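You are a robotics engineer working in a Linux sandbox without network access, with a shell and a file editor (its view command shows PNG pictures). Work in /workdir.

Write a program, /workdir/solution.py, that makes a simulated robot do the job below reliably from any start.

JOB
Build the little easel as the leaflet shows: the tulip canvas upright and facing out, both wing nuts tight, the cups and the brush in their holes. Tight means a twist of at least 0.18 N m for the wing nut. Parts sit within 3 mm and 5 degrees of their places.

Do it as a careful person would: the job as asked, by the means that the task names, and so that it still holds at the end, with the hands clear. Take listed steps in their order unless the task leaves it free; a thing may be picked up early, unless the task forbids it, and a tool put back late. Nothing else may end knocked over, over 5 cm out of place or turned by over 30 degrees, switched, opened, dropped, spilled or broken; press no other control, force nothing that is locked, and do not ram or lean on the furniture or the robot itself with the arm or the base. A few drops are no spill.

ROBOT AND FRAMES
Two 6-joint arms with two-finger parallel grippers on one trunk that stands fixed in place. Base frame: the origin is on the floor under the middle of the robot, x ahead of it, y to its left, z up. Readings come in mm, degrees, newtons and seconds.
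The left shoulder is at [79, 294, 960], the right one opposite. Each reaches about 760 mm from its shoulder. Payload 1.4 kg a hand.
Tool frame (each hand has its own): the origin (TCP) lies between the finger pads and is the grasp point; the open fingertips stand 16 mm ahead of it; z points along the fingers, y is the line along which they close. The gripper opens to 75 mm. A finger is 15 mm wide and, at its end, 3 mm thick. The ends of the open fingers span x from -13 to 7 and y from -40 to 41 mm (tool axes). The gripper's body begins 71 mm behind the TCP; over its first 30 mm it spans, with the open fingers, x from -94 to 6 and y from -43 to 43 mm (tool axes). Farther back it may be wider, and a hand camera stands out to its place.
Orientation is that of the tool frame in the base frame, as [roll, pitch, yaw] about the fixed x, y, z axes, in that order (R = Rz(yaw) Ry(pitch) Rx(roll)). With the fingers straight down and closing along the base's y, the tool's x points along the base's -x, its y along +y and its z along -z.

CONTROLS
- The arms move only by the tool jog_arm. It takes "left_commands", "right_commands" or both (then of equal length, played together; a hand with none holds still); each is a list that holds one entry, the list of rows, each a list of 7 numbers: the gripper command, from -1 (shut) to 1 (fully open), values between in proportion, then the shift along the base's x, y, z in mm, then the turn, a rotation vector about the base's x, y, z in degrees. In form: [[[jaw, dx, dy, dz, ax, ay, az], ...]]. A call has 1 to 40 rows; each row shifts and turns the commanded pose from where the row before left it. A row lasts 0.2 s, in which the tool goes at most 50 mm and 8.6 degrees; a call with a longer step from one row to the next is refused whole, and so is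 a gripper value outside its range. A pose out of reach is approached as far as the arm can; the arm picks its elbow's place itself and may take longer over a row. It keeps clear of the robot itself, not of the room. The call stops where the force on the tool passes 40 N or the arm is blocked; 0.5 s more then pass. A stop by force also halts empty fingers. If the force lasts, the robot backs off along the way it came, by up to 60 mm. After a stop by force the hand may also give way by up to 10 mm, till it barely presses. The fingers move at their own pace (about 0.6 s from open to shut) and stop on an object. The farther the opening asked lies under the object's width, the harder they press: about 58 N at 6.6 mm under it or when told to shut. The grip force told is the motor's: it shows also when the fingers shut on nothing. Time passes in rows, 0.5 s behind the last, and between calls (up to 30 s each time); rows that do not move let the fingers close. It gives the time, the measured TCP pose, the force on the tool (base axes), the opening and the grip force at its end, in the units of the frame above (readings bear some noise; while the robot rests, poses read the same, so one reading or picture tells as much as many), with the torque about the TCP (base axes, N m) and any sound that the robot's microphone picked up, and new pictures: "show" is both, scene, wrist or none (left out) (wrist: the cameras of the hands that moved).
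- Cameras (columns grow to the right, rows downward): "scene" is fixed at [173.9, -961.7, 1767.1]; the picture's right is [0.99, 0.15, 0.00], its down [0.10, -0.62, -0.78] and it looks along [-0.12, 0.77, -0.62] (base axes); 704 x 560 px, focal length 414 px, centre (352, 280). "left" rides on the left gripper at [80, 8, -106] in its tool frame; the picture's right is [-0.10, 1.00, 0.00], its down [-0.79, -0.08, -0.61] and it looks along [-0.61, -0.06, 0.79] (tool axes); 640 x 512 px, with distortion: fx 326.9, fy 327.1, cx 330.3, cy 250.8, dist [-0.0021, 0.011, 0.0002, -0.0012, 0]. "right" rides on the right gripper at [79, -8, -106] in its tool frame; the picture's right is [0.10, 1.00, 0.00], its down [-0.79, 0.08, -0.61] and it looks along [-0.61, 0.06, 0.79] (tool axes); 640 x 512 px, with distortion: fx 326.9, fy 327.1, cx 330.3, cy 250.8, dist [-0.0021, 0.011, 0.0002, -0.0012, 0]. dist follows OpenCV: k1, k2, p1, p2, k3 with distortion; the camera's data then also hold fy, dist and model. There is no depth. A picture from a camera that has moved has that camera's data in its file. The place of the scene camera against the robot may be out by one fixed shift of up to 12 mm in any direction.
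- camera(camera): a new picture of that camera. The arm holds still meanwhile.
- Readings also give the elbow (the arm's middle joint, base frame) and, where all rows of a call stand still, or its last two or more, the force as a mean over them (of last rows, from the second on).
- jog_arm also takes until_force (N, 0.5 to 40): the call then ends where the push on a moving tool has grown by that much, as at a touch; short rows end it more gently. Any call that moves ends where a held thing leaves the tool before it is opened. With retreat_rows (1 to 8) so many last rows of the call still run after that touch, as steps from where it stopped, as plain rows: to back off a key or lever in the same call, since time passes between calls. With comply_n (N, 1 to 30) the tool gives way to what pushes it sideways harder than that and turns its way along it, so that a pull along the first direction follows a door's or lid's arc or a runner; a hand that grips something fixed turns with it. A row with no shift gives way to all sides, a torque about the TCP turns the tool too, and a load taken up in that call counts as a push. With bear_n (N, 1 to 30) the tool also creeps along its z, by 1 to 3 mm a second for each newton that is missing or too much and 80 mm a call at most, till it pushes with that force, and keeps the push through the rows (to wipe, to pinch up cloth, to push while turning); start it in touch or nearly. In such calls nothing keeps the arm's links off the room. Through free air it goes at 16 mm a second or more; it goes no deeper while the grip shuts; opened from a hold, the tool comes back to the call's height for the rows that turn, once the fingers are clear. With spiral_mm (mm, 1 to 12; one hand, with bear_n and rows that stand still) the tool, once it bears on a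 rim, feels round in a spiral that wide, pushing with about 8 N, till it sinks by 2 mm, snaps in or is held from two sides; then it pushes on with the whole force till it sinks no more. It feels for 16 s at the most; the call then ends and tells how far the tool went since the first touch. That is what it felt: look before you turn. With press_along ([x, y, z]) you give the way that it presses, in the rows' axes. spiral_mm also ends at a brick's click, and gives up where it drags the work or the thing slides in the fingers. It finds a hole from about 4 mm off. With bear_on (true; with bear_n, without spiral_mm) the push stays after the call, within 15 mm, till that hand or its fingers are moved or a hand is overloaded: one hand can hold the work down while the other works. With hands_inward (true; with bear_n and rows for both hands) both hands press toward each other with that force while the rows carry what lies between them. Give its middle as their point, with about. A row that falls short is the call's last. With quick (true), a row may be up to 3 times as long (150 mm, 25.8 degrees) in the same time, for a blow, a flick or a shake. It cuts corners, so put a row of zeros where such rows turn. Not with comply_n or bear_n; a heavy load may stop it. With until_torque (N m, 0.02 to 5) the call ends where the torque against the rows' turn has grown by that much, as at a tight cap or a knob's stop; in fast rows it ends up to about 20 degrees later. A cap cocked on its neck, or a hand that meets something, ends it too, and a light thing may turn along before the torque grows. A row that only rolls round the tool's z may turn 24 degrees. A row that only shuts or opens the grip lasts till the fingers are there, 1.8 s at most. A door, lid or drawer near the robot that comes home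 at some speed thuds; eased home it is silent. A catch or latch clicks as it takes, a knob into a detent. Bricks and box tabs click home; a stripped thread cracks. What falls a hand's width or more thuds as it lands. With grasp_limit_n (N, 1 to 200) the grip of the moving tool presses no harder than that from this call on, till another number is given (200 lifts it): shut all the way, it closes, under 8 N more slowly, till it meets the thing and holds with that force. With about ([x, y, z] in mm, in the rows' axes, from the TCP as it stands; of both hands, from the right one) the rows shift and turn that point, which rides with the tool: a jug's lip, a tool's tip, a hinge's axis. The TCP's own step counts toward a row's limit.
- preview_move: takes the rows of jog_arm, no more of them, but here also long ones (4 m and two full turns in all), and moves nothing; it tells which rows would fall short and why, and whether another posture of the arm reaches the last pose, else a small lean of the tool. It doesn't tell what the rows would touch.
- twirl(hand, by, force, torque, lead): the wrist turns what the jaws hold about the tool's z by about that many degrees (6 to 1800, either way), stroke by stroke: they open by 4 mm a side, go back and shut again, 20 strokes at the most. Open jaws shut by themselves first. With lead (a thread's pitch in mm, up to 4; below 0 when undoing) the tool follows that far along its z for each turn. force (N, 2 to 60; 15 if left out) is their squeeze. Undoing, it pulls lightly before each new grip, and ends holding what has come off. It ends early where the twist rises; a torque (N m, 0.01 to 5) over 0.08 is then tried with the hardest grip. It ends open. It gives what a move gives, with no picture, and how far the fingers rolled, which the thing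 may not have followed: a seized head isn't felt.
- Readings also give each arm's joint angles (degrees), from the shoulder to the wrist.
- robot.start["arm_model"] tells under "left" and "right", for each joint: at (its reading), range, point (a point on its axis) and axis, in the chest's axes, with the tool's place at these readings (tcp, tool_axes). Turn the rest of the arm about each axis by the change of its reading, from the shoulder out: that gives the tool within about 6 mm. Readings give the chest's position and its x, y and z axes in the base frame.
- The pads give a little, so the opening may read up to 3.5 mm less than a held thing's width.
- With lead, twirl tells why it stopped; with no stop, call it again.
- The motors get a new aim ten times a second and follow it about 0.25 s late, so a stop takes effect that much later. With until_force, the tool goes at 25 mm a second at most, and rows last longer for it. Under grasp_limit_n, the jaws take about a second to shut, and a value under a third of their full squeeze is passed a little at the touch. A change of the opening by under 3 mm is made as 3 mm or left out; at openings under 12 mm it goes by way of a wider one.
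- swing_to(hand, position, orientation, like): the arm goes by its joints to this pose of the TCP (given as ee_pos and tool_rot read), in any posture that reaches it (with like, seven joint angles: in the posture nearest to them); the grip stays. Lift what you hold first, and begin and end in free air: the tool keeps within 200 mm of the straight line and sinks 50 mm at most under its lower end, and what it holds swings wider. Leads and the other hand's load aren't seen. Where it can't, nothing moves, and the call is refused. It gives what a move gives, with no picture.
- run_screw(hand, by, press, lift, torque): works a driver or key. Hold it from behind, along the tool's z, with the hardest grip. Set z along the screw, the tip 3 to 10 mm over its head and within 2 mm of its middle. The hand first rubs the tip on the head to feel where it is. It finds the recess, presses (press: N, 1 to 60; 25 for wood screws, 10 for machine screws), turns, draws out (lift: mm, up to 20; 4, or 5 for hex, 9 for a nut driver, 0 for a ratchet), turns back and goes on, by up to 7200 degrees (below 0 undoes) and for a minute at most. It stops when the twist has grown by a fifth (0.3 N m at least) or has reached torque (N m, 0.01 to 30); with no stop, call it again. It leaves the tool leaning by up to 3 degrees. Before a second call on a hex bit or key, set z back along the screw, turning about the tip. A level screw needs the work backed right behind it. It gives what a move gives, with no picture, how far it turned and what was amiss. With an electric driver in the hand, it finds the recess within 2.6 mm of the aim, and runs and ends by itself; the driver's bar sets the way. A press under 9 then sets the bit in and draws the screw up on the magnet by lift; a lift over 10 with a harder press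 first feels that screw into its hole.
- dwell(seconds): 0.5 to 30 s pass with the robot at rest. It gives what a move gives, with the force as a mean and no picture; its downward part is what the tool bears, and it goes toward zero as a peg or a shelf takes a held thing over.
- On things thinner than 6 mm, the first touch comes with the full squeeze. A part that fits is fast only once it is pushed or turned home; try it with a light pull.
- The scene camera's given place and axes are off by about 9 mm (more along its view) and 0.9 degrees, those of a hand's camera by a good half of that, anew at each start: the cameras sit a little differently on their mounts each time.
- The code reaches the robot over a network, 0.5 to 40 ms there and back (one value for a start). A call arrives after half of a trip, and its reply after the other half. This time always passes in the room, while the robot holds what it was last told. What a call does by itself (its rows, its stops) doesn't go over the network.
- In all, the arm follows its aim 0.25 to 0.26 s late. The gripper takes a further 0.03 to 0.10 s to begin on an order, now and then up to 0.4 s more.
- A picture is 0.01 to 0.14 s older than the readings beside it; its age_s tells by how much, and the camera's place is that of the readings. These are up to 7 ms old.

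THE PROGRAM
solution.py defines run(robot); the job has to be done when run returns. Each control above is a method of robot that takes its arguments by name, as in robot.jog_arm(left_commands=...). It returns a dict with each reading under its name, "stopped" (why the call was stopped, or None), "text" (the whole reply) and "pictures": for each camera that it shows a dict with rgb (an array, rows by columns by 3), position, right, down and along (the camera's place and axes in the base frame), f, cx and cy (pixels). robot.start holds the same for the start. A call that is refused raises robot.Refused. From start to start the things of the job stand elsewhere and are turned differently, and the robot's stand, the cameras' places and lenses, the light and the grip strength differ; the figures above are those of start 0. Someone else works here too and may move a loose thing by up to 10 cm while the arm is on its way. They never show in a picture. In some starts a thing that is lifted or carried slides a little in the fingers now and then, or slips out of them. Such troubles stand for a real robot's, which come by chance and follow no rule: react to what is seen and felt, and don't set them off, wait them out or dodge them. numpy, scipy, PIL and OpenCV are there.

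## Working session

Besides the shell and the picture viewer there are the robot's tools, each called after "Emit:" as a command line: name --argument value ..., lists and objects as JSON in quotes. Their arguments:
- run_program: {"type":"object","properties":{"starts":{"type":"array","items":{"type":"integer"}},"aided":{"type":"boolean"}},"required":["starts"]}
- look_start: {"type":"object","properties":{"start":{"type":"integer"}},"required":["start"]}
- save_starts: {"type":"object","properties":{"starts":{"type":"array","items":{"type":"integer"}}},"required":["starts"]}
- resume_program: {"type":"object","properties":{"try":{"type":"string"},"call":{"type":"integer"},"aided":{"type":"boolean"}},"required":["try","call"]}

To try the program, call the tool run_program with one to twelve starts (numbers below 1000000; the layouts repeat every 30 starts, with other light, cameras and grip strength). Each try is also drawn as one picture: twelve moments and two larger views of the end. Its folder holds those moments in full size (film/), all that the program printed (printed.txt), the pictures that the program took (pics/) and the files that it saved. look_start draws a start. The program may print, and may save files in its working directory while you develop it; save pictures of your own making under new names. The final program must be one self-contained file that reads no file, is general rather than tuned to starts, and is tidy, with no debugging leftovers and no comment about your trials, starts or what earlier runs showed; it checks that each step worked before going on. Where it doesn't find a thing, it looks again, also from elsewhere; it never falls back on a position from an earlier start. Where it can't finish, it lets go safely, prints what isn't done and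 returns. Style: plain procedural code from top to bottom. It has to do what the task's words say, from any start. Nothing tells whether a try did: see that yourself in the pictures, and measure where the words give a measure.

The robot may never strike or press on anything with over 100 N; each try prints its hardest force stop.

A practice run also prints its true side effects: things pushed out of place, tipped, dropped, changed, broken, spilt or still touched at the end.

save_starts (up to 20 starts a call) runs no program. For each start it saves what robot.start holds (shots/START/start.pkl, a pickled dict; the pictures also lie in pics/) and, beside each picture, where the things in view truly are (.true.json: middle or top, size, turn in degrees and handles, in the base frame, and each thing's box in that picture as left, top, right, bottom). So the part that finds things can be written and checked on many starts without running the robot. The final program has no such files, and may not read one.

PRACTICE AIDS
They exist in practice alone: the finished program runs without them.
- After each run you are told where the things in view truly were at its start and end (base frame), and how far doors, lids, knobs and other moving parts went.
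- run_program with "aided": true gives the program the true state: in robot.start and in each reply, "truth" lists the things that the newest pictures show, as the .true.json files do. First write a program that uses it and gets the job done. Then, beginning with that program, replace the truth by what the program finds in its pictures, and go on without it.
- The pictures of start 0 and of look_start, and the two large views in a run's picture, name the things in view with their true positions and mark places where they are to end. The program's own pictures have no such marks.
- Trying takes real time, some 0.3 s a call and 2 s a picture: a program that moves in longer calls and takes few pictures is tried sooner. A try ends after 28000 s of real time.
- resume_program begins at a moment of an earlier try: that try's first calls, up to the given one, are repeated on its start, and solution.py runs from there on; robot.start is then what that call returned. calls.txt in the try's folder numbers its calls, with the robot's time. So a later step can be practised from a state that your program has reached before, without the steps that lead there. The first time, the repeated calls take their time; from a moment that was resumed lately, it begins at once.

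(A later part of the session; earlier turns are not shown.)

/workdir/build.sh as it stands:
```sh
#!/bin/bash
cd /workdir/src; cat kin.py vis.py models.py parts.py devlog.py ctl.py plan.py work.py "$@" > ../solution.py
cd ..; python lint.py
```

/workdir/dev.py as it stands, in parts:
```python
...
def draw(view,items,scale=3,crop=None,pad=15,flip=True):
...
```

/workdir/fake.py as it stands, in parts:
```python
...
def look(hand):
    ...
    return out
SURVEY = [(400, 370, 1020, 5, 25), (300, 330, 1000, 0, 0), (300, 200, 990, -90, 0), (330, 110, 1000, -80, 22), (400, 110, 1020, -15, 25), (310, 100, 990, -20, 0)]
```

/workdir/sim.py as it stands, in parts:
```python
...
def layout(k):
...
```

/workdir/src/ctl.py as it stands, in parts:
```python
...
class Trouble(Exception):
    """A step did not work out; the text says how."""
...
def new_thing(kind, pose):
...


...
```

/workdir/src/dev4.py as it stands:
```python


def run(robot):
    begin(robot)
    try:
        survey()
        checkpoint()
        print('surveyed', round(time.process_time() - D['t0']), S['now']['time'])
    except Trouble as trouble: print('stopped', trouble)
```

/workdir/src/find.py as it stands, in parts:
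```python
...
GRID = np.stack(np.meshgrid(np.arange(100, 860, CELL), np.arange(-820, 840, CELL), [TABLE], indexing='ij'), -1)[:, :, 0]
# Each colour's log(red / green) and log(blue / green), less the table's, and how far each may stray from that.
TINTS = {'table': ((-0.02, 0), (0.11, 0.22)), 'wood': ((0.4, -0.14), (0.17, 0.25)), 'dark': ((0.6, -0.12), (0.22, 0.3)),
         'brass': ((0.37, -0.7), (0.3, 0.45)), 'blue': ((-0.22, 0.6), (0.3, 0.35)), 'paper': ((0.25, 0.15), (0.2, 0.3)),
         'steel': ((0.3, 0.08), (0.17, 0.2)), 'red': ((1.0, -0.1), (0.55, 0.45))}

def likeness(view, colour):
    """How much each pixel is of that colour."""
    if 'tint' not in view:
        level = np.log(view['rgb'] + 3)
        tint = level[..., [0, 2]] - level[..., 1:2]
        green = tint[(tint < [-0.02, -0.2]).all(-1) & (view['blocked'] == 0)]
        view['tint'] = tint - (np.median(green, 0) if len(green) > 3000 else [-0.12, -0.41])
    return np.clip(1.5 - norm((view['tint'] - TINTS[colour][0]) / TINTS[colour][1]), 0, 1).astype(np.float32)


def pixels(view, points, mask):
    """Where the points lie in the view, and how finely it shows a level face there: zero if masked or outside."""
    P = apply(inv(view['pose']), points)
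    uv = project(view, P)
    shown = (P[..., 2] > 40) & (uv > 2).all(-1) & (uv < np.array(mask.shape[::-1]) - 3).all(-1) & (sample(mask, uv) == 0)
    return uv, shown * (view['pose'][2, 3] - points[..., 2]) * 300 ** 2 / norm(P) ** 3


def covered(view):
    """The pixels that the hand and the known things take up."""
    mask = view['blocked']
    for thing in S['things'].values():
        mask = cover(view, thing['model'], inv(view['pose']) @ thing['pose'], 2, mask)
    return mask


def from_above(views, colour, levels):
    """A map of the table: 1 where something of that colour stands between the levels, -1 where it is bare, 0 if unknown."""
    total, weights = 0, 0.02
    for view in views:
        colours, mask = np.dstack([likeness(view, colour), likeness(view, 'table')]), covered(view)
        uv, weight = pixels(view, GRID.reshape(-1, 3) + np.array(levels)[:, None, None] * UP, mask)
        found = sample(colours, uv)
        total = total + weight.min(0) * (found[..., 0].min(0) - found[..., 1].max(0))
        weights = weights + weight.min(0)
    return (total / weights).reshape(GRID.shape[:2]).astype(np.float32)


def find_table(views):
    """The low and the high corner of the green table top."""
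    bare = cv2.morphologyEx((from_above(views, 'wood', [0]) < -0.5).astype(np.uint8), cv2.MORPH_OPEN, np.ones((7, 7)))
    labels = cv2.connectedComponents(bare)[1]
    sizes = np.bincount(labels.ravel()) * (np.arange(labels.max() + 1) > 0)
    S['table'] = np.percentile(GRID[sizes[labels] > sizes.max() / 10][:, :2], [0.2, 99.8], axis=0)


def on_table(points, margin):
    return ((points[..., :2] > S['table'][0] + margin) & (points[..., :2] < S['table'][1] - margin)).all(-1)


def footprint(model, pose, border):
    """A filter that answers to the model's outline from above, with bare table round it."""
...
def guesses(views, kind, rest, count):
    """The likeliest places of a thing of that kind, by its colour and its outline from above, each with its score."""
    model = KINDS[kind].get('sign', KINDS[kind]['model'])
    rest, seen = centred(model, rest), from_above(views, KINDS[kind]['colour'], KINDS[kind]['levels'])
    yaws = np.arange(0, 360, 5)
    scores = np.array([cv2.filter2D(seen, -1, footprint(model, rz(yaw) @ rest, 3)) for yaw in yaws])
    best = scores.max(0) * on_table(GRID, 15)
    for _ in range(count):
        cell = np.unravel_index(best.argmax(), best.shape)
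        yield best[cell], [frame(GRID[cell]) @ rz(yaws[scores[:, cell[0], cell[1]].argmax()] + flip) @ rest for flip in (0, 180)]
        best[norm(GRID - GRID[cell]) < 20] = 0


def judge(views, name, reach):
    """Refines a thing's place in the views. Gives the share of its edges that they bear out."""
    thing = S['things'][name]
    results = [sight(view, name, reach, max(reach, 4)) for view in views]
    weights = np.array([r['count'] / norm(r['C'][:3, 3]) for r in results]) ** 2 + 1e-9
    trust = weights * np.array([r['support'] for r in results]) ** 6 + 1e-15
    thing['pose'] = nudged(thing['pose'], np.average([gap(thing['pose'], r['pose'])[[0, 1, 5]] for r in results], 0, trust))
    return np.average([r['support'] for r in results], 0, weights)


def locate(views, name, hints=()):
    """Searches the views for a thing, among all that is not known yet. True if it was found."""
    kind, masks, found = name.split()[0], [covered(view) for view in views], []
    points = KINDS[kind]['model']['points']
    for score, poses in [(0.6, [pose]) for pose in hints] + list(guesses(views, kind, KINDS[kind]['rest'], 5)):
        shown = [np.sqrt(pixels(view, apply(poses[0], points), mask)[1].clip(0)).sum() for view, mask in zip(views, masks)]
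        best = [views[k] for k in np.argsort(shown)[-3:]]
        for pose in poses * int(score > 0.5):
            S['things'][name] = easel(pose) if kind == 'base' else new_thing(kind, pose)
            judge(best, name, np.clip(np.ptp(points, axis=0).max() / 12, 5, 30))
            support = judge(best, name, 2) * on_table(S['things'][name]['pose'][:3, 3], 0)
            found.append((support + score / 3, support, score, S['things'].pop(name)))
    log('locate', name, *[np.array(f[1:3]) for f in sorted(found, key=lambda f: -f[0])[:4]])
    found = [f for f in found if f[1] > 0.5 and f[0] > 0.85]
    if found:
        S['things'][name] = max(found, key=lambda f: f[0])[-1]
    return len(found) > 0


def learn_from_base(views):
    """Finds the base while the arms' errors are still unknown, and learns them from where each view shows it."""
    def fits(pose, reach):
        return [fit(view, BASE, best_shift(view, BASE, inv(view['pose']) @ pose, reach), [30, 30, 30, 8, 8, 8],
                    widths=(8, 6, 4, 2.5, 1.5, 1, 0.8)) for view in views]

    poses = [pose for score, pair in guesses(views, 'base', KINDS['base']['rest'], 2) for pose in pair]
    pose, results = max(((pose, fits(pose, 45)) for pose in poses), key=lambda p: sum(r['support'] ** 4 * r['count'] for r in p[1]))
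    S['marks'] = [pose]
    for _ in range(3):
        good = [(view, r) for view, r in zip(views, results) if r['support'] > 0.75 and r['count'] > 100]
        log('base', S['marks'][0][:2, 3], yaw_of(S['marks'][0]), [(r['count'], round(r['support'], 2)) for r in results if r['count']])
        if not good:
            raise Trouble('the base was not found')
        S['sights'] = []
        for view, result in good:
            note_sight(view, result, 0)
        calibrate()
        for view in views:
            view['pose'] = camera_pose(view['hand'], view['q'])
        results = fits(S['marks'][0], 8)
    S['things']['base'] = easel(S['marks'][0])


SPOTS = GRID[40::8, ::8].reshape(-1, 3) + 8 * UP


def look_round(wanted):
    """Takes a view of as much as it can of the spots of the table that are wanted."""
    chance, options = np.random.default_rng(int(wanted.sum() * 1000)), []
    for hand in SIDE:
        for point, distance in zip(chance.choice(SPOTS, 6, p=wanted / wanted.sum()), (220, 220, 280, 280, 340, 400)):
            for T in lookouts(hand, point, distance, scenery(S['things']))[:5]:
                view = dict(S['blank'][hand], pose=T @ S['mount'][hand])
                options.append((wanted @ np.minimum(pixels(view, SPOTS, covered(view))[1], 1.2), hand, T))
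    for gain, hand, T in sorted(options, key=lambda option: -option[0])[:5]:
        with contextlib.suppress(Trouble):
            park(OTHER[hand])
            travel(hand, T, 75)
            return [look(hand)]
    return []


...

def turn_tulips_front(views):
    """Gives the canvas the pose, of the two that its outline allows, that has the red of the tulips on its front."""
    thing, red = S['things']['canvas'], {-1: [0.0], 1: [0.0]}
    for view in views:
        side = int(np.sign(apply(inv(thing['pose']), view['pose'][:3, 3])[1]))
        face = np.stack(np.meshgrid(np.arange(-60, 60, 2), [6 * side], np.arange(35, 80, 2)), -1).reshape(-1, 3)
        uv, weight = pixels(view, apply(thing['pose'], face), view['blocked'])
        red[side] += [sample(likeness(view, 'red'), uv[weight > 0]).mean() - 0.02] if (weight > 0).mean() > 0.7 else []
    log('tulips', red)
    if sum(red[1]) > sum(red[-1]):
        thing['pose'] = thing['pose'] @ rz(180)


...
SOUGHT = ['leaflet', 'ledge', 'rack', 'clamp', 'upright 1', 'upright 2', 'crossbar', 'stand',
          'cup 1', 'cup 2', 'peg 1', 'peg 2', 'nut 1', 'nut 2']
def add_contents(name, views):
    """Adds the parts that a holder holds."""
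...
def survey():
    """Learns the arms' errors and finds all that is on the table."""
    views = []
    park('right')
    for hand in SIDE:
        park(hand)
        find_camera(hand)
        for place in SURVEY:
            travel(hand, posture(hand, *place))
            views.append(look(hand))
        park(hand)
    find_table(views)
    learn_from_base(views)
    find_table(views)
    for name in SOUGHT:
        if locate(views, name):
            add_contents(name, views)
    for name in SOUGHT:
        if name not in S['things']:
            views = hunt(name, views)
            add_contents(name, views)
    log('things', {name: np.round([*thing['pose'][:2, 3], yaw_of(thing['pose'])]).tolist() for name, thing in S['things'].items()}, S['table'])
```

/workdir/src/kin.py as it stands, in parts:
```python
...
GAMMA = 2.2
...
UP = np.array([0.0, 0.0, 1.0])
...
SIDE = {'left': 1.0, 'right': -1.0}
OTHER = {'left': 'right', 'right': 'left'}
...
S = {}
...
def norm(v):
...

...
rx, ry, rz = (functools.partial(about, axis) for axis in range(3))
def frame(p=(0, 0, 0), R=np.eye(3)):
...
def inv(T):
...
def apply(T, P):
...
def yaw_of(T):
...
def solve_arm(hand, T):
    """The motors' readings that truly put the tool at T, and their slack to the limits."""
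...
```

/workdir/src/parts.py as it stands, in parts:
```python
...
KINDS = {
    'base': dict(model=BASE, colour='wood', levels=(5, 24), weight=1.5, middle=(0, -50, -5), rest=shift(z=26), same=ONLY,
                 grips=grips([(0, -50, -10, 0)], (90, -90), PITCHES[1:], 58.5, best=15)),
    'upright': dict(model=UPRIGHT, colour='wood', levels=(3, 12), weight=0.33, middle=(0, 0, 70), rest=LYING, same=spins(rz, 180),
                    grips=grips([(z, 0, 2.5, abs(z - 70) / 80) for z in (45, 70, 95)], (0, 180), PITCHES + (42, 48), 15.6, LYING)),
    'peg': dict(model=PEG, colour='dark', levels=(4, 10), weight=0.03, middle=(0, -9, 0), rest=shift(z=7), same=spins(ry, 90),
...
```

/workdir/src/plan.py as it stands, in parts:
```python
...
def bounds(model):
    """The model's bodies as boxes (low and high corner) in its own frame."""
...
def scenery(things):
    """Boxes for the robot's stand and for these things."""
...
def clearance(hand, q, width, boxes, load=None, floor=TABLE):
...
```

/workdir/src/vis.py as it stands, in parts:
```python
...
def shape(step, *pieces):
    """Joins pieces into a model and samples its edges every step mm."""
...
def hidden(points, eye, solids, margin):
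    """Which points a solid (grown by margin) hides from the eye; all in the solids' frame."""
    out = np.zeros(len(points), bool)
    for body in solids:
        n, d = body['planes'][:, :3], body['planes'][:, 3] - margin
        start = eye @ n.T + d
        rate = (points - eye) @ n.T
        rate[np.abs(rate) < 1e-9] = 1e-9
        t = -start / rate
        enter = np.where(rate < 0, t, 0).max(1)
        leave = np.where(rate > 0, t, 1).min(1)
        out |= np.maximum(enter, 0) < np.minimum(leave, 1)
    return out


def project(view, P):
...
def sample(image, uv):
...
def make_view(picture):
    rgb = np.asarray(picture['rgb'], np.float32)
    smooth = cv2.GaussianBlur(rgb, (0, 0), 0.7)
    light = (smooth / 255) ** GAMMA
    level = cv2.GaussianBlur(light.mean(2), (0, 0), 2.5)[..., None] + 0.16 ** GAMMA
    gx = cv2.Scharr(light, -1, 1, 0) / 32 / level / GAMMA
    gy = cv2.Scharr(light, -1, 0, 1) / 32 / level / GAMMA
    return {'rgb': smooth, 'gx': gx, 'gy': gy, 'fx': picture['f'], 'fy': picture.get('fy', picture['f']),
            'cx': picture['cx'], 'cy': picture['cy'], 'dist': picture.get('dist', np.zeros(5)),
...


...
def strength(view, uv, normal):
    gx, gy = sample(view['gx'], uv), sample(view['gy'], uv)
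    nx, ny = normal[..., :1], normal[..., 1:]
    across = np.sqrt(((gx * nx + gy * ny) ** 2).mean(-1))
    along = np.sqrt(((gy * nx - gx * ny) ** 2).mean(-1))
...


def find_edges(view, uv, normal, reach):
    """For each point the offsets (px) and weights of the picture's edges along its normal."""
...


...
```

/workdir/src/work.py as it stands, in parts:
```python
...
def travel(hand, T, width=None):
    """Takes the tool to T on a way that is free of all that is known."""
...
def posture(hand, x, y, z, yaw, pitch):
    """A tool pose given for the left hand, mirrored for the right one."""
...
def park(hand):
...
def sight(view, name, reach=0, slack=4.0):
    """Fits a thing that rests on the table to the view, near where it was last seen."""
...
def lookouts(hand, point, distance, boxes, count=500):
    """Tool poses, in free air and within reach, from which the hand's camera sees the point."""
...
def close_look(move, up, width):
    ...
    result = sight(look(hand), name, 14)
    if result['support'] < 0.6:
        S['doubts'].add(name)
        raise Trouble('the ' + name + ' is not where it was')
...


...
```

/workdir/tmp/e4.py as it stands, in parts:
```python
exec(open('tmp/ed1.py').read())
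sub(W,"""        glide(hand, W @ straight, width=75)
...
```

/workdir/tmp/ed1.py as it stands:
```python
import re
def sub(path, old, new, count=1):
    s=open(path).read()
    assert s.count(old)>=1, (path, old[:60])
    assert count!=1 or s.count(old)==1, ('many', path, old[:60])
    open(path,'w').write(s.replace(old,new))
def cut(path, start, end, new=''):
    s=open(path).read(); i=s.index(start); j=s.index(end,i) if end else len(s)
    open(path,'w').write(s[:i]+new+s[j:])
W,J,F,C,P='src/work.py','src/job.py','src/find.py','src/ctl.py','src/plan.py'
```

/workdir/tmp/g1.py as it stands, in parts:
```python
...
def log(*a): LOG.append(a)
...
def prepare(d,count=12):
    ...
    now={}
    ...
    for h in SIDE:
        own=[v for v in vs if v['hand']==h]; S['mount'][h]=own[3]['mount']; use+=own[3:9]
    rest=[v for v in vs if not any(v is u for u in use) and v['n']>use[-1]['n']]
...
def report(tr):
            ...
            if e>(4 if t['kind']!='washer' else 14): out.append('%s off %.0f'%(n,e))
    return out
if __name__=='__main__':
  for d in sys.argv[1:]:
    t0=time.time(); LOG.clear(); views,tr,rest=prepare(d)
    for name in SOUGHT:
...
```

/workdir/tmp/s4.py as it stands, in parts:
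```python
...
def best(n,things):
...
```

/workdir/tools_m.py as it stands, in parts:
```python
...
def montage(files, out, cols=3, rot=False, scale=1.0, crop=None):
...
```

```bash
cd /workdir && cat > tmp/e1.py <<'E'
exec(open('tmp/ed1.py').read())
cut(F,"def from_above","def on_table",'''def from_above(views, colour, levels):
    """A map of the table: 1 where something of that colour stands between the levels, -1 where it is bare, 0 if unknown."""
    total, weights = 0, 0.02
    for view in views:
        layers = np.dstack([likeness(view, colour), likeness(view, 'table'), np.float32(covered(view) == 0)])
        coarse = np.float32([np.dstack(pixels(view, COARSE + level * UP)) for level in levels])
        maps = [cv2.resize(rough, GRID.shape[1::-1]) for rough in coarse]
        found = np.array([cv2.remap(layers, np.ascontiguousarray(fine[..., :2]), None, cv2.INTER_LINEAR) for fine in maps])
        weight = maps[0][..., 2] * (found[..., 2].min(0) > 0.99)
        total, weights = total + weight * (found[..., 0].min(0) - found[..., 1].max(0)), weights + weight
    return total / weights


def find_table(views):
    """Notes the low and the high corner of the green table top."""
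    green = cv2.blur(from_above(views, 'wood', [0]), (5, 5)) < -0.3
    labels = cv2.connectedComponents(cv2.morphologyEx(green.astype(np.uint8), cv2.MORPH_OPEN, np.ones((7, 7))))[1]
    sizes = np.bincount(labels.ravel()) * (np.arange(labels.max() + 1) > 0)
    S['table'] = np.percentile(GRID[sizes[labels] > sizes.max() / 10][:, :2], [0.2, 99.8], axis=0)


''')
cut(F,"def pixels","def covered",'''def pixels(view, points, mask=None):
    """Where the points lie in the view, and how finely it shows a level face there; with a mask, zero on it and outside."""
    P = apply(inv(view['pose']), points)
    uv, shown = project(view, P), P[..., 2] > 40
    if mask is not None:
        shown &= (uv > 2).all(-1) & (uv < np.array(mask.shape[::-1]) - 3).all(-1) & (sample(mask, uv) == 0)
    return uv, shown * (view['pose'][2, 3] - points[..., 2]) * 300 ** 2 / norm(P) ** 3


''')
sub(F,"# Each colour's","COARSE = cv2.resize(GRID, None, fx=1 / 5, fy=1 / 5)\n# Each colour's")
cut(F,"    yaws = np.arange(0, 360, 5)\n","def judge",'''    best, yaws = np.zeros(seen.shape, np.float32), np.zeros(seen.shape)
    for yaw in range(0, 360, 5 if np.ptp(model['points']) > 60 else 15):
        score = cv2.filter2D(seen, -1, footprint(model, rz(yaw) @ rest, 3))
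        yaws[score > best], best = yaw, np.maximum(score, best)
    best *= on_table(GRID, 10)
    for _ in range(count):
        cell = np.unravel_index(best.argmax(), best.shape)
        yield best[cell], [frame(GRID[cell]) @ rz(yaws[cell] + flip) @ rest for flip in (0, 180)]
        best[norm(GRID - GRID[cell]) < 20] = 0


''')
E
python tmp/e1.py; export OMP_NUM_THREADS=1; python tmp/g1.py runs/036_start5 & python -m cProfile -s cumtime tmp/g1.py runs/036_start10 | head -40 | cut -c1-160; wait
```

```text
         6073038 function calls (6057468 primitive calls) in 24.728 seconds

   Ordered by: cumulative time

   ncalls  tottime  percall  cumtime  percall filename:lineno(function)
    388/1    0.005    0.000   24.732   24.732 {built-in method builtins.exec}
        1    0.001    0.001   24.732   24.732 g1.py:1(<module>)
        8    0.005    0.001   17.336    2.167 find.py:110(locate)
      140    0.007    0.000   10.278    0.073 find.py:100(judge)
      420    0.008    0.000   10.215    0.024 work.py:72(sight)
      504    0.398    0.001    8.419    0.017 vis.py:199(fit)
       46    0.254    0.006    8.075    0.176 find.py:85(guesses)
        1    0.001    0.001    6.893    6.893 g1.py:10(prepare)
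        1    0.000    0.000    6.046    6.046 find.py:129(learn_from_base)
     3612    0.383    0.000    5.946    0.002 vis.py:122(contour)
      504    0.568    0.001    5.704    0.011 vis.py:181(best_shift)
      576    5.441    0.009    5.441    0.009 {filter2D}
     3612    1.828    0.001    4.979    0.001 vis.py:155(strength)
   302771    4.544    0.000    4.544    0.000 {method 'reduce' of 'numpy.ufunc' objects}
    23352    2.301    0.000    4.503    0.000 vis.py:78(hidden)
        7    0.034    0.005    4.386    0.627 find.py:131(fits)
3959/3911    0.002    0.000    3.934    0.001 {built-in method builtins.max}
       11    0.101    0.009    2.392    0.217 find.py:41(from_above)
     8748    0.009    0.000    1.886    0.000 {method 'mean' of 'numpy.ndarray' objects}
     8760    0.088    0.000    1.878    0.000 _methods.py:117(_mean)
     7872    1.756    0.000    1.756    0.000 {remap}
     7644    0.049    0.000    1.378    0.000 vis.py:102(sample)
     3108    0.328    0.000    1.317    0.000 vis.py:163(find_edges)
   112533    0.042    0.000    1.196    0.000 {method 'min' of 'numpy.ndarray' objects}
   112605    0.024    0.000    1.154    0.000 _methods.py:45(_amin)
   107807    0.040    0.000    1.139    0.000 {method 'max' of 'numpy.ndarray' objects}
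       56    0.003    0.000    1.103    0.020 __init__.py:1(<module>)
   107879    0.024    0.000    1.099    0.000 _methods.py:41(_amax)
     4548    0.205    0.000    0.690    0.000 kin.py:38(rotvec)
    19937    0.293    0.000    0.650    0.000 _linalg.py:2623(norm)
     3708    0.012    0.000    0.624    0.000 kin.py:80(untwist)
      264    0.298    0.001    0.622    0.002 find.py:14(likeness)
    13269    0.184    0.000    0.576    0.000 numeric.py:1556(cross)
     1068    0.004    0.000    0.564    0.001 kin.py:170(true_pose)
    15252    0.458    0.000    0.549    0.000 vis.py:93(project)Traceback (most recent call last):
  File "/workdir/tmp/g1.py", line 41, in <module>
    if locate(views,name): add_contents(name,views)
       ~~~~~~^^^^^^^^^^^^
  File "src/find.py", line 114, in locate
    for score, poses in [(0.6, [pose]) for pose in hints] + list(guesses(views, kind, KINDS[kind]['rest'], 5)):
                                                            ~~~~^^^^^^^^^^^^^^^^^^^^^^^^^^^^^^^^^^^^^^^^^^^^^^
  File "src/find.py", line 90, in guesses
    for yaw in range(0, 360, 5 if np.ptp(model['points']) > 60 else 15):
                                         ~~~~~^^^^^^^^^^
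KeyError: 'points'
```

```bash
cd /workdir && cat > tmp/e1.py <<'E'
exec(open('tmp/ed1.py').read())
sub(F,"np.ptp(model['points']) > 60","np.ptp(bounds(model)) > 60")
cut('src/vis.py',"    across = np.sqrt(((gx","def find_edges",'''    return [np.sqrt(np.einsum('...k,...k', part, part) / 3) for part in (gx * nx + gy * ny, gy * nx - gx * ny)]


''')
sub('src/vis.py',"nx, ny = normal[..., :1], normal[..., 1:]","nx, ny = np.float32(normal[..., :1]), np.float32(normal[..., 1:])")
cut('src/vis.py',"        start = eye @ n.T + d\n","    return out\n\n\ndef project",'''        rate = n @ (points - eye).T + 1e-9
        t = -(n @ eye + d)[:, None] / rate
        out |= np.maximum(np.where(rate < 0, t, 0).max(0), 0) < np.minimum(np.where(rate > 0, t, 1).min(0), 1)
''')
sub(F,"SURVEY = [(400, 370, 1020, 5, 25),","SURVEY = [(250, 440, 990, -70, 0), (400, 370, 1020, 5, 25),")
sub(F,"SPOTS = GRID[40::8, ::8]","SPOTS = GRID[30::8, ::8]")
E
python tmp/e1.py; export OMP_NUM_THREADS=1; python tmp/g1.py runs/036_start{5,0,1,2,3,4} > tmp/o1 & python tmp/g1.py runs/036_start{10,6,8,9,11,13}; wait; cat tmp/o1; python - <<'E'
exec(open('/workdir/sim.py').read().split("if __name__")[0])
layout(0)
for p in [(250, 440, 990, -70, 0),(250, 440, 990, -90, 0),(260, 470, 990, -90, 0),(260, 470, 980, -80, 0),(250,480,1000,30,10)]:
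    for h in SIDE:
        q,s=solve_arm(h,posture(h,*p)); print(p,h,q.round(),s,clearance(h,q[None],75,scenery({})))
E
```

```text
036_start10 missing ['nut 1', 'nut 2'] [] [ 132. -526.  812.  674.] 30s 380MB
     lea0.85/0.69 led0.80/1.13 rac0.69/1.20 cla0.96/1.51 upr0.77/1.56 upr0.68/1.52 cro0.86/1.17 sta0.92/1.02 cup0.83/1.30 cup0.80/1.36 peg0.77/1.39 peg0.75/1.17 nut0.54/0.72 nut0.54/0.72
036_start6 missing [] ['crossbar off 4'] [ 176. -586.  858.  628.] 29s 550MB
     lea0.85/0.56 led0.91/1.11 rac0.67/1.14 cla0.91/1.41 upr0.74/1.37 upr0.69/1.25 cro0.89/1.37 sta0.93/0.90 cup0.83/1.29 cup0.84/1.10 peg0.74/1.30 peg0.71/1.22 nut0.64/1.26 nut0.70/0.68
036_start8 missing [] ['cup 2 off 5'] [ 220. -582.  858.  622.] 30s 561MB
     lea0.86/0.70 led0.82/0.93 rac0.69/1.04 cla0.92/1.43 upr0.79/1.31 upr0.73/1.29 cro0.95/1.05 sta0.94/0.91 cup0.82/1.28 cup0.88/1.03 peg0.80/1.19 peg0.83/0.67 nut0.67/1.12 nut0.67/1.06
036_start9 missing [] [] [ 218. -576.  858.  622.] 30s 561MB
     lea0.88/0.59 led0.92/1.10 rac0.72/0.92 cla0.90/1.42 upr0.76/1.34 upr0.77/1.20 cro0.92/1.40 sta0.95/0.89 cup0.85/1.20 cup0.82/1.19 peg0.81/1.19 peg0.77/1.29 nut0.73/1.26 nut0.70/1.00
036_start11 missing ['upright 2'] [] [ 138. -528.  820.  670.] 28s 561MB
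     lea0.90/0.66 led0.95/1.25 rac0.68/1.18 cla0.96/1.50 upr0.72/1.48 upr0.48/0.65 cro0.89/1.35 sta0.91/1.02 cup0.82/1.33 cup0.94/0.63 peg0.69/1.15 peg0.69/0.90 nut0.74/0.99 nut0.71/0.98
036_start13 missing [] ['cup 1 off 5'] [ 228. -578.  858.  620.] 30s 561MB
     lea0.90/0.55 led0.88/1.10 rac0.73/1.09 cla0.92/1.42 upr0.68/1.34 upr0.68/1.31 cro0.89/1.27 sta0.91/0.84 cup0.83/1.41 cup0.76/1.25 peg0.72/1.14 peg0.73/1.12 nut0.68/1.05 nut0.77/0.63
036_start5 missing ['upright 2'] [] [ 124. -424.  806.  766.] 28s 391MB
     lea0.86/0.61 led0.98/1.11 rac0.65/1.21 cla0.94/1.42 upr0.81/1.34 upr0.46/0.63 cro0.91/0.94 sta0.94/1.03 cup0.81/1.23 cup0.84/0.91 peg0.73/1.38 peg0.82/0.72 nut0.75/1.04 nut0.68/1.10
036_start0 missing [] [] [ 222. -578.  858.  624.] 29s 549MB
     lea0.81/0.63 led0.94/1.11 rac0.64/1.10 cla0.92/1.48 upr0.74/1.36 upr0.78/1.18 cro0.78/1.40 sta0.91/0.85 cup0.80/1.36 cup0.76/1.15 peg0.72/1.27 peg0.71/1.17 nut0.70/1.04 nut0.67/0.93
036_start1 missing ['leaflet', 'ledge'] [] [ 222. -676.  858.  520.] 28s 558MB
     lea0.33/0.52 led0.31/0.76 rac0.70/1.15 cla0.93/1.42 upr0.80/1.38 upr0.78/1.35 cro0.91/1.38 sta0.91/0.92 cup0.83/1.35 cup0.86/1.21 peg0.77/1.20 peg0.80/1.03 nut0.61/1.26 nut0.65/1.01
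036_start2 missing [] [] [ 186. -482.  858.  718.] 28s 563MB
     lea0.78/0.52 led0.94/1.07 rac0.67/1.18 cla0.93/1.24 upr0.77/1.28 upr0.61/0.97 cro0.92/1.34 sta0.87/0.73 cup0.77/1.39 cup0.73/1.17 peg0.81/1.33 peg0.77/1.33 nut0.67/1.24 nut0.70/0.67
036_start3 missing [] [] [ 174. -628.  858.  572.] 29s 563MB
     lea0.90/0.62 led0.97/1.14 rac0.66/1.16 cla0.59/0.96 upr0.81/1.35 upr0.80/1.30 cro0.97/1.28 sta0.94/0.99 cup0.80/1.38 cup0.83/1.28 peg0.82/1.20 peg0.81/1.06 nut0.66/1.24 nut0.71/0.85
036_start4 missing [] [] [ 230. -576.  858.  624.] 30s 565MB
     lea0.90/0.61 led0.94/1.12 rac0.71/1.10 cla0.90/1.30 upr0.80/1.34 upr0.75/1.35 cro0.84/1.45 sta0.90/0.76 cup0.88/1.25 cup0.83/1.26 peg0.85/1.12 peg0.70/1.23 nut0.59/1.07 nut0.76/0.68
(250, 440, 990, -70, 0) left [-26. -10. 111.  79.  90. -96.] 9.472988439902323 [40.]
(250, 440, 990, -70, 0) right [-26. -10. 111.  79.  90. -96.] 9.472988439902323 [40.]
(250, 440, 990, -90, 0) left [ -27.  -13.  113.   79.   90. -117.] 1.1942116702001897 [40.]
(250, 440, 990, -90, 0) right [ -27.  -13.  113.   79.   90. -117.] 1.1942116702001897 [40.]
(260, 470, 990, -90, 0) left [ -32.   -8.  109.   78.   90. -122.] -4.210927723673748 [40.]
(260, 470, 990, -90, 0) right [ -32.   -8.  109.   78.   90. -122.] -4.210927723673748 [40.]
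(260, 470, 980, -80, 0) left [ -31.   -6.  110.   76.   90. -111.] 6.615252052222431 [40.]
(260, 470, 980, -80, 0) right [ -31.   -6.  110.   76.   90. -111.] 6.615252052222431 [40.]
(250, 480, 1000, 30, 10) left [-43.  -2. 100.  71.  88. -13.] 16.955869535162293 [40.]
(250, 480, 1000, 30, 10) right [-43.  -2. 100.  71.  88. -13.] 16.955869535162293 [40.]
```

```bash
cd /workdir && cat > tmp/e1.py <<'E'
exec(open('tmp/ed1.py').read())
cut(F,"    if 'tint' not in view:","def pixels",'''    level = np.log(cv2.GaussianBlur(np.float32(view['rgb']), (0, 0), 0.7) + 3)
    tint = level[..., ::2] - level[..., 1:2]
    green = tint[::3, ::3][(tint[::3, ::3] < [-0.02, -0.2]).all(-1) & (view['blocked'][::3, ::3] == 0)]
    tint -= np.median(green, 0) if len(green) > 300 else np.float32([-0.12, -0.41])
    away = [(tint - np.float32(TINTS[colour][0])) / np.float32(TINTS[colour][1]) for colour in colours]
    return np.dstack([np.clip(1.5 - np.hypot(part[..., 0], part[..., 1]), 0, 1) for part in away])


''')
sub(F,'''def likeness(view, colour):
    """How much each pixel is of that colour."""''','''def likeness(view, *colours):
    """How much each pixel is of each of these colours."""''')
sub(F,"[likeness(view, colour), likeness(view, 'table'), np","[likeness(view, colour, 'table'), np")
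sub(F,"sample(likeness(view, 'red'), uv","sample(likeness(view, 'red')[..., 0], uv")
V='src/vis.py'
sub(V,"""    rgb = np.asarray(picture['rgb'], np.float32)
    smooth = cv2.GaussianBlur(rgb, (0, 0), 0.7)
    light = (smooth / 255) ** GAMMA""","""    rgb = np.asarray(picture['rgb'])
    light = (cv2.GaussianBlur(np.float32(rgb), (0, 0), 0.7) / 255) ** GAMMA""")
sub(V,"{'rgb': smooth,","{'rgb': rgb,")
E
python tmp/e1.py; cat > tmp/g3.py <<'E'
import sys; args=sys.argv[1:]; __name__='x'
exec(open('/workdir/tmp/g1.py').read())
views,tr,rest=prepare(args[0]); name=args[1]; kind=name.split()[0]
for n in SOUGHT:
    if n.split()[0]==kind: break
    if locate(views,n): add_contents(n,views)
ims=[]
for score,poses in guesses(views,kind,KINDS[kind]['rest'],5):
    masks=[covered(v) for v in views]; points=KINDS[kind]['model']['points']
    shown = [np.sqrt(pixels(view, apply(poses[0], points), mask)[1].clip(0)).sum() for view, mask in zip(views, masks)]
    best = [views[k] for k in np.argsort(shown)[-3:]]
    S['things'][name]=new_thing(kind,poses[0]); judge(best,name,5); s=judge(best,name,2); rs=[sight(v,name,2) for v in best]
    print(score,poses[0][:2,3],yaw_of(poses[0]),s,[(r['count'],round(float(r['support']),2)) for r in rs])
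    if len(ims)<9: ims+=[draw(v,[(KINDS[kind]['model'],r['C'])],300) for v,r in zip(best,rs) if r['count']]
    del S['things'][name]
montage(ims,'tmp/a.png',3); print(resource.getrusage(0).ru_maxrss)
E
export OMP_NUM_THREADS=1; python tmp/g3.py runs/036_start10 'nut 1'
```

```text
0.7233047 [182.  56.] 165.0 0.5436705557270379 [(197, 0.26), (210, 0.61), (205, 0.69)]
0.6218621 [164. 120.] 105.00000000000001 0.25361423169797576 [(178, 0.13), (187, 0.22), (203, 0.33)]
0.5531625 [330.  46.] 135.0 0.27994826790041855 [(110, 0.45), (101, 0.43), (59, 0.27)]
0.5478326 [330.  78.] 119.99999999999999 0.5368978610429151 [(85, 0.6), (110, 0.31), (107, 0.43)]
0.5378761 [ 324. -158.] 75.0 0.394055654777461 [(78, 0.24), (99, 0.41), (133, 0.41)]
310028
```

View /workdir/tmp/a.png

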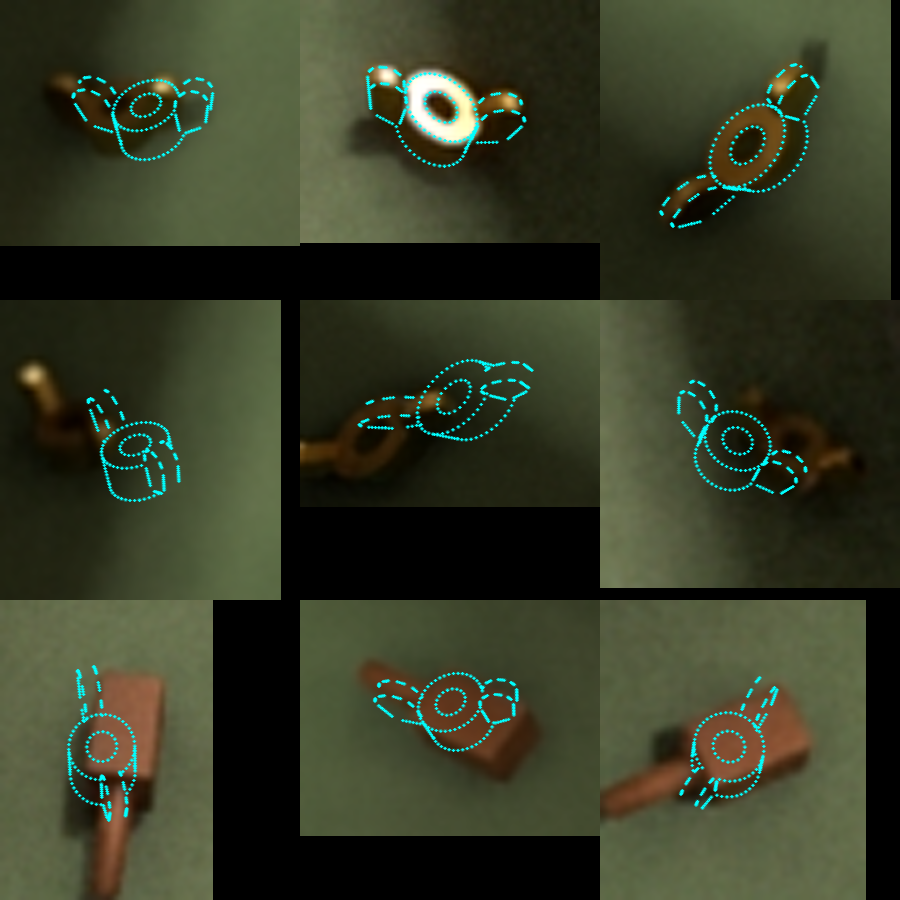

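```bash
cd /workdir && for d in runs/034* runs/035*; do grep -A1 -E "=== (FIT|MOVE)" $d/log.txt | grep " fit " | awk '{print $3,$4,$5,$6,$7,$8}' | sed 's/\[.*//' ; done | sort | awk '{printf "%s; ", $0}'; cat src/kin.py | sed -n 1,184p
```

```text
canvas n 107 sup 0.9 ; canvas n 64 sup 0.99 ; canvas n 80 sup 0.95 ; clamp n 112 sup 1.0 ; clamp n 137 sup 1.0 ; crossbar n 109 sup 1.0 ; crossbar n 144 sup 0.99 ; cup 1 n 159 sup 0.96; ledge n 209 sup 0.89 ; ledge n 222 sup 0.88 ; ledge n 224 sup 0.91 ; ledge n 274 sup 0.91 ; nut 1 n 120 sup 0.81; nut 1 n 173 sup 0.07; nut 1 n 176 sup 0.79; nut 1 n 177 sup 0.7; nut 1 n 186 sup 0.8; nut 2 n 109 sup 0.73; nut 2 n 169 sup 0.75; nut 2 n 187 sup 0.0; peg 1 n 107 sup 0.82; peg 1 n 127 sup 0.82; peg 1 n 133 sup 0.78; peg 1 n 137 sup 0.76; peg 1 n 139 sup 0.82; peg 1 n 141 sup 0.74; peg 1 n 141 sup 0.8; peg 1 n 150 sup 0.81; peg 1 n 152 sup 0.87; peg 2 n 0 sup 0.0; peg 2 n 116 sup 0.74; peg 2 n 127 sup 0.74; peg 2 n 131 sup 0.72; peg 2 n 133 sup 0.9; peg 2 n 134 sup 0.8; peg 2 n 136 sup 0.79; peg 2 n 137 sup 0.81; peg 2 n 137 sup 0.81; peg 2 n 137 sup 0.88; peg 2 n 138 sup 0.78; peg 2 n 140 sup 0.83; peg 2 n 149 sup 0.91; peg 2 n 153 sup 0.89; peg 2 n 156 sup 0.87; peg 2 n 156 sup 0.88; peg 2 n 61 sup 0.33; upright 1 n 240 sup 0.86; upright 1 n 242 sup 0.89; upright 1 n 248 sup 0.91; upright 1 n 252 sup 0.87; upright 1 n 254 sup 0.88; upright 2 n 231 sup 0.87; upright 2 n 240 sup 0.87; upright 2 n 245 sup 0.87; upright 2 n 253 sup 0.89; washer 1 n 95 sup 0.84; washer 1 n 99 sup 0.88; washer 2 n 106 sup 0.84; washer 2 n 97 sup 0.79; washer 2 n 97 sup 0.88; import contextlib
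import functools
import itertools

import cv2
import numpy as np
from scipy.spatial import ConvexHull
from scipy.spatial.transform import Rotation

GAMMA = 2.2
TABLE = 740.0
UP = np.array([0.0, 0.0, 1.0])
DOWN = np.diag([-1.0, 1.0, -1.0])
SIDE = {'left': 1.0, 'right': -1.0}
OTHER = {'left': 'right', 'right': 'left'}
Q_LOW = np.array([-148.0, -88.0, 2.0, -88.0, 2.0, -118.0])
Q_HIGH = np.array([173.0, 118.0, 175.0, 88.0, 178.0, 118.0])
STIFFNESS = np.array([1.4, 1.4, 1.4, 0.175, 0.175, 0.175])
WRIST = np.array([-44.0, 0.0, -166.3])
S = {}


# ---------------------------------------------------------------- rigid motions (mm, degrees; all take stacks)

def unit(v):
    v = np.asarray(v, float)
    return v / (np.linalg.norm(v, axis=-1, keepdims=True) + 1e-12)


def norm(v):
    return np.linalg.norm(v, axis=-1)


def rot(v):
    return Rotation.from_rotvec(np.array(v, float), degrees=True).as_matrix()


def rotvec(R):
    return Rotation.from_matrix(np.array(R)).as_rotvec(degrees=True)


def about(axis, angle):
    a = np.radians(angle)
    i, j = (axis + 1) % 3, (axis + 2) % 3
    T = np.zeros(np.shape(a) + (4, 4))
    T[..., axis, axis] = T[..., 3, 3] = 1
    T[..., i, i] = T[..., j, j] = np.cos(a)
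    T[..., j, i] = np.sin(a)
    T[..., i, j] = -np.sin(a)
    return T


rx, ry, rz = (functools.partial(about, axis) for axis in range(3))


def frame(p=(0, 0, 0), R=np.eye(3)):
    T = np.zeros(np.broadcast_shapes(np.shape(p)[:-1], np.shape(R)[:-2]) + (4, 4))
    T[..., :3, :3], T[..., :3, 3], T[..., 3, 3] = R, p, 1
    return T


def shift(x=0.0, y=0.0, z=0.0):
    return frame(np.stack(np.broadcast_arrays(x, y, z), -1))


def inv(T):
    R = np.swapaxes(T[..., :3, :3], -1, -2)
    return frame(-(R @ T[..., :3, 3:])[..., 0], R)


def apply(T, P):
    P = np.asarray(P, float)
    return P @ np.swapaxes(T[..., :3, :3], -1, -2) + (T[..., :3, 3] if P.ndim == 1 or T.ndim == 2 else T[..., None, :3, 3])


def twist(x):
    return frame(x[..., :3], rot(x[..., 3:]))


def untwist(T):
    return np.concatenate([T[..., :3, 3], rotvec(T[..., :3, :3])], -1)


def adjoint(T):
    """Turns a small shift and turn in the frame T into one in the frame that T is given in."""
    R = T[:3, :3]
    return np.block([[R, np.radians(np.cross(T[:3, 3], R.T).T)], [np.zeros((3, 3)), R]])


def gap(A, B):
    """The shift and the turn, both in the outer frame's axes, that take A to B."""
    return np.concatenate([B[..., :3, 3] - A[..., :3, 3], rotvec(B[..., :3, :3] @ np.swapaxes(A[..., :3, :3], -1, -2))], -1)


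def between(A, B, count):
    d = gap(A, B) * np.arange(1, count + 1)[:, None] / count
    return frame(A[:3, 3] + d[:, :3], rot(d[:, 3:]) @ A[:3, :3])


def yaw_of(T):
    return np.degrees(np.arctan2(T[..., 1, 0], T[..., 0, 0]))


def wrap(angle, period=360.0):
    return (angle + period / 2) % period - period / 2


# ---------------------------------------------------------------- the arms

def chain(hand, q):
    """The frames of the six joints and of the tool."""
    s = SIDE[hand]
    links = [shift(60, 300 * s, 960) @ rz(-s * q[..., 0])]
    for step in (shift(20) @ ry(q[..., 1]), shift(z=264) @ ry(q[..., 2] - 90), shift(245, 0, 60) @ ry(q[..., 3] - 90),
                 shift(z=-74) @ rx(s * (q[..., 4] - 90)), rz(s * q[..., 5]), frame([-44, 0, -166.3], DOWN)):
        links.append(links[-1] @ step)
    return links


def forward(hand, q):
    return chain(hand, q)[-1]


def joints(hand, T):
    """The joint angles for a tool pose, and how far (degrees) they stay inside their limits."""
    s = SIDE[hand]
    w = apply(T, WRIST) - [60, 300 * s, 960]
    head = np.degrees(np.arctan2(w[..., 1], w[..., 0]))
    M = (rz(-head) @ T)[..., :3, :3] @ DOWN
    pitch = np.arctan2(M[..., 0, 2], M[..., 2, 2])
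    side = np.degrees(np.arcsin(np.clip(-M[..., 1, 2], -1, 1)))
    roll = np.degrees(np.arctan2(M[..., 1, 0], M[..., 1, 1]))
    r = np.hypot(w[..., 0], w[..., 1]) - 20 + 74 * np.sin(pitch)
    z = w[..., 2] + 74 * np.cos(pitch)
    d, fore = np.hypot(r, z), np.hypot(245, 60)
    bend = np.arccos(np.clip((d * d - 264 ** 2 - fore ** 2) / (2 * 264 * fore), -1, 1))
    q2 = np.degrees(np.arctan2(r, z) - np.arctan2(fore * np.sin(bend), 264 + fore * np.cos(bend)))
    q3 = np.degrees(bend + np.arctan2(60, 245))
    q = np.stack([-s * head, q2, q3, np.degrees(pitch) + 180 - q2 - q3, 90 + s * side, s * roll], -1)
    return q, (512 - d) * 0.5


def joint_axes(hand, links):
    s = SIDE[hand]
    picks = ((2, -s), (1, 1), (1, 1), (1, 1), (0, s), (2, s))
    return np.stack([sign * link[..., :3, k] for link, (k, sign) in zip(links, picks)], -2)


def weight_torques(hand, q):
    """The torques (N m) that the arm's own weight puts on its joints."""
    links = chain(hand, q)
    at = np.stack([link[..., :3, 3] for link in links[:6]], -2)
    masses = [((at[..., j, :] + at[..., j + 1, :]) / 2, kg, j) for j, kg in ((1, 1.4), (2, 1.0), (3, 0.45))]
    moment = 0
    for centre, kg, last in masses + [(apply(links[6], [-40, 0, -100]), 0.9, 5)]:
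        moment = moment + np.cross(centre[..., None, :] - at, -0.00981 * kg * UP) * (np.arange(6) <= last)[:, None]
    return (joint_axes(hand, links) * moment).sum(-1)


# An arm's errors: 6 joint offsets, 6 joint compliances, the shoulder's shift and the camera's shift and turn.
ARM_USUAL = np.array([0] * 6 + [0, 0.02, 0.08, 0.45, 0.45, 0] + [0] * 9)
ARM_SPREAD = np.array([0.5, 0.8, 0.8, 2, 1.5, 3] + [1e-3, 0.02, 0.08, 0.2, 0.3, 1e-3] + [6, 3, 3] + [0.4, 0.4, 0.7, 0.2, 0.2, 0.15])


def true_joints(hand, q):
    errors = S['errors'][hand]
    return q + errors[:6] + errors[6:12] * weight_torques(hand, q + errors[:6])


def true_pose(hand, q):
    """Where the tool truly is when the motors read q."""
    return frame(S['errors'][hand][12:15]) @ forward(hand, true_joints(hand, q))


def solve_arm(hand, T):
    """The motors' readings that truly put the tool at T, and their slack to the limits."""
    errors = S['errors'][hand]
    q, stretch = joints(hand, frame(-errors[12:15]) @ T)
    q = q - errors[:6] - errors[6:12] * weight_torques(hand, q)
    return q, np.minimum(np.minimum(q - Q_LOW, Q_HIGH - q).min(-1), stretch)


def camera_pose(hand, q):
    return true_pose(hand, q) @ S['mount'][hand] @ twist(S['errors'][hand][15:])
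```

```bash
cd /workdir && cat > tmp/e1.py <<'E'
exec(open('tmp/ed1.py').read())
sub(F,"'table': ((-0.02, 0), (0.11, 0.22))","'table': ((0, -0.05), (0.12, 0.3))")
sub(F,'''among all that is not known yet. True if it was found."""''','''among all that is not known yet, and notes it if found. Gives the places that look like it."""''')
sub(F,"int(score > 0.5)","int(score > 0.42)")
cut(F,"    found = [f for f in found if f[1]","def learn_from_base",'''    found.sort(key=lambda f: -f[0])
    S['things'].update([(name, thing) for total, support, score, thing in found if support > 0.5 and total > 0.85][:1])
    return [apply(thing['pose'], points.mean(0)) for total, support, score, thing in found if score > 0.62]


''')
cut(F,"def look_round","def turn_tulips_front",'''def look_round(wanted, nearest):
    """Takes a view, from that distance or farther, of as much as it can of the spots of the table that are wanted."""
    chance, options = np.random.default_rng(int(wanted.sum() * 1000)), []
    for hand in SIDE:
        for point, distance in zip(chance.choice(SPOTS, 6, p=wanted / wanted.sum()), nearest + np.array([0, 0, 60, 60, 120, 180])):
            for T in lookouts(hand, point, distance, scenery(S['things']))[:5]:
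                view = dict(S['blank'][hand], pose=T @ S['mount'][hand])
                options.append((wanted @ np.minimum(pixels(view, SPOTS, covered(view))[1], (240 / nearest) ** 2), hand, T))
    for gain, hand, T in sorted(options, key=lambda option: -option[0])[:5]:
        with contextlib.suppress(Trouble):
            park(OTHER[hand])
            travel(hand, T, 75)
            return [look(hand)]
    return []


def hunt(name, views=()):
    """Looks for a thing till it is found: round where it was, wherever else it could lie, and closely at what is like it."""
    if name == 'base':
        for hand in SIDE:
            park(hand)
        top = bounds(S['things'][name]['model'])[:, 1, 2].max()
        S['keep_off'] = [(inv(S['things'][name]['pose']), np.array([-225, -180, -30]), np.array([225, 180, top]))]
    lost = S['things'].pop(name, None)
    hints = [lost['pose']] if lost else []
    views, wanted = list(views), on_table(SPOTS, 15) * np.clip(8 - SPOTS[:, 0] / 100, 1e-3, 1)
    for pose in hints:
        wanted *= 0.01 + np.exp(-(norm(SPOTS - pose[:3, 3]) / 90) ** 2)
    fresh, visited = views, [np.zeros(3)]
    for attempt in range(14):
        suspects = [spot for spot in locate(views, name, hints) if norm(spot - visited).min() > 25] if fresh else []
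        if name in S['things']:
            S['things'][name]['hunted'] = True
            S['doubts'].discard(name)
            S['keep_off'] = []
            return views
        for view in fresh:
            wanted *= np.exp(-2.5 * pixels(view, SPOTS, covered(view))[1].clip(0, 1))
        if suspects and 2 * len(visited) < attempt + 3:
            visited.append(suspects[0])
            fresh = look_round(np.exp(-norm(SPOTS - suspects[0]) / 15), 170)
        else:
            fresh = look_round(wanted, 220)
        views = views + fresh
    S['things'].update({name: lost} if lost else {})
    raise Trouble('the ' + name + ' was not found')


''')
sub(F,"""        if locate(views, name):
            add_contents(name, views)""","""        locate(views, name)
        if name in S['things']:
            add_contents(name, views)""")
sub(W,"    if result['support'] < 0.6:\n        S['doubts'].add(name)","    if result['support'] < (0.7 if np.ptp(bounds(thing['model'])) > 60 else 0.55) - 0.15 * ('hunted' in thing):\n        S['doubts'].add(name)")
for f in ('tmp/g1.py','tmp/g3.py'):
    s=open(f).read().replace("if locate(views,name): add","locate(views,name)\n        if name in S['things']: add").replace("if locate(views,n): add","locate(views,n)\n    if n in S['things']: add").replace("use+=own[3:9]","use+=own[3:(9 if int(d[5:8])<37 else 10)]"); open(f,'w').write(s)
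E
python tmp/e1.py; export OMP_NUM_THREADS=1; python tmp/g1.py runs/036_start{5,1,3} > tmp/o1 & python tmp/g1.py runs/036_start{10,13,11}; wait; cat tmp/o1; ./build.sh find.py job.py dev4.py
```

```text
036_start10 missing ['nut 1', 'nut 2'] [] [ 126. -526.  812.  676.] 36s 310MB
     lea0.85/0.71 led0.79/1.18 rac0.69/1.23 cla0.96/1.55 upr0.77/1.61 upr0.68/1.57 cro0.86/1.21 sta0.92/1.07 cup0.83/1.32 cup0.80/1.36 peg0.77/1.44 peg0.75/1.18 nut0.54/0.86 nut0.54/0.86
036_start13 missing [] ['cup 1 off 5'] [ 228. -578.  858.  620.] 35s 421MB
     lea0.90/0.56 led0.88/1.16 rac0.73/1.13 cla0.92/1.48 upr0.68/1.40 upr0.68/1.36 cro0.89/1.31 sta0.91/0.89 cup0.83/1.43 cup0.76/1.26 peg0.72/1.20 peg0.73/1.14 nut0.68/1.09 nut0.77/0.64
036_start11 missing ['upright 2'] [] [ 136.   -528.    822.    672.26] 34s 421MB
     lea0.90/0.67 led0.95/1.31 rac0.68/1.22 cla0.96/1.53 upr0.72/1.52 upr0.48/0.70 cro0.89/1.41 sta0.91/1.10 cup0.82/1.35 cup0.94/0.70 peg0.69/1.16 peg0.69/1.01 nut0.74/1.02 nut0.71/1.00
036_start5 missing ['upright 2'] [] [ 120. -424.  808.  768.] 34s 311MB
     lea0.86/0.62 led0.98/1.17 rac0.64/1.24 cla0.94/1.45 upr0.81/1.38 upr0.46/0.66 cro0.91/0.99 sta0.94/1.12 cup0.81/1.23 cup0.85/1.01 peg0.73/1.39 peg0.83/0.72 nut0.75/1.03 nut0.70/1.12
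036_start1 missing ['leaflet', 'ledge'] [] [ 220. -676.  858.  520.] 33s 422MB
     lea0.33/0.59 led0.31/0.76 rac0.70/1.18 cla0.93/1.46 upr0.80/1.42 upr0.78/1.39 cro0.91/1.43 sta0.91/0.98 cup0.83/1.35 cup0.86/1.21 peg0.77/1.23 peg0.80/1.06 nut0.61/1.27 nut0.65/1.01
036_start3 missing [] [] [ 174. -628.  858.  572.] 34s 422MB
     lea0.90/0.62 led0.97/1.20 rac0.66/1.21 cla0.59/0.99 upr0.81/1.41 upr0.80/1.34 cro0.97/1.34 sta0.94/1.04 cup0.80/1.39 cup0.83/1.28 peg0.82/1.20 peg0.81/1.07 nut0.66/1.23 nut0.71/0.84
TWICE run
```

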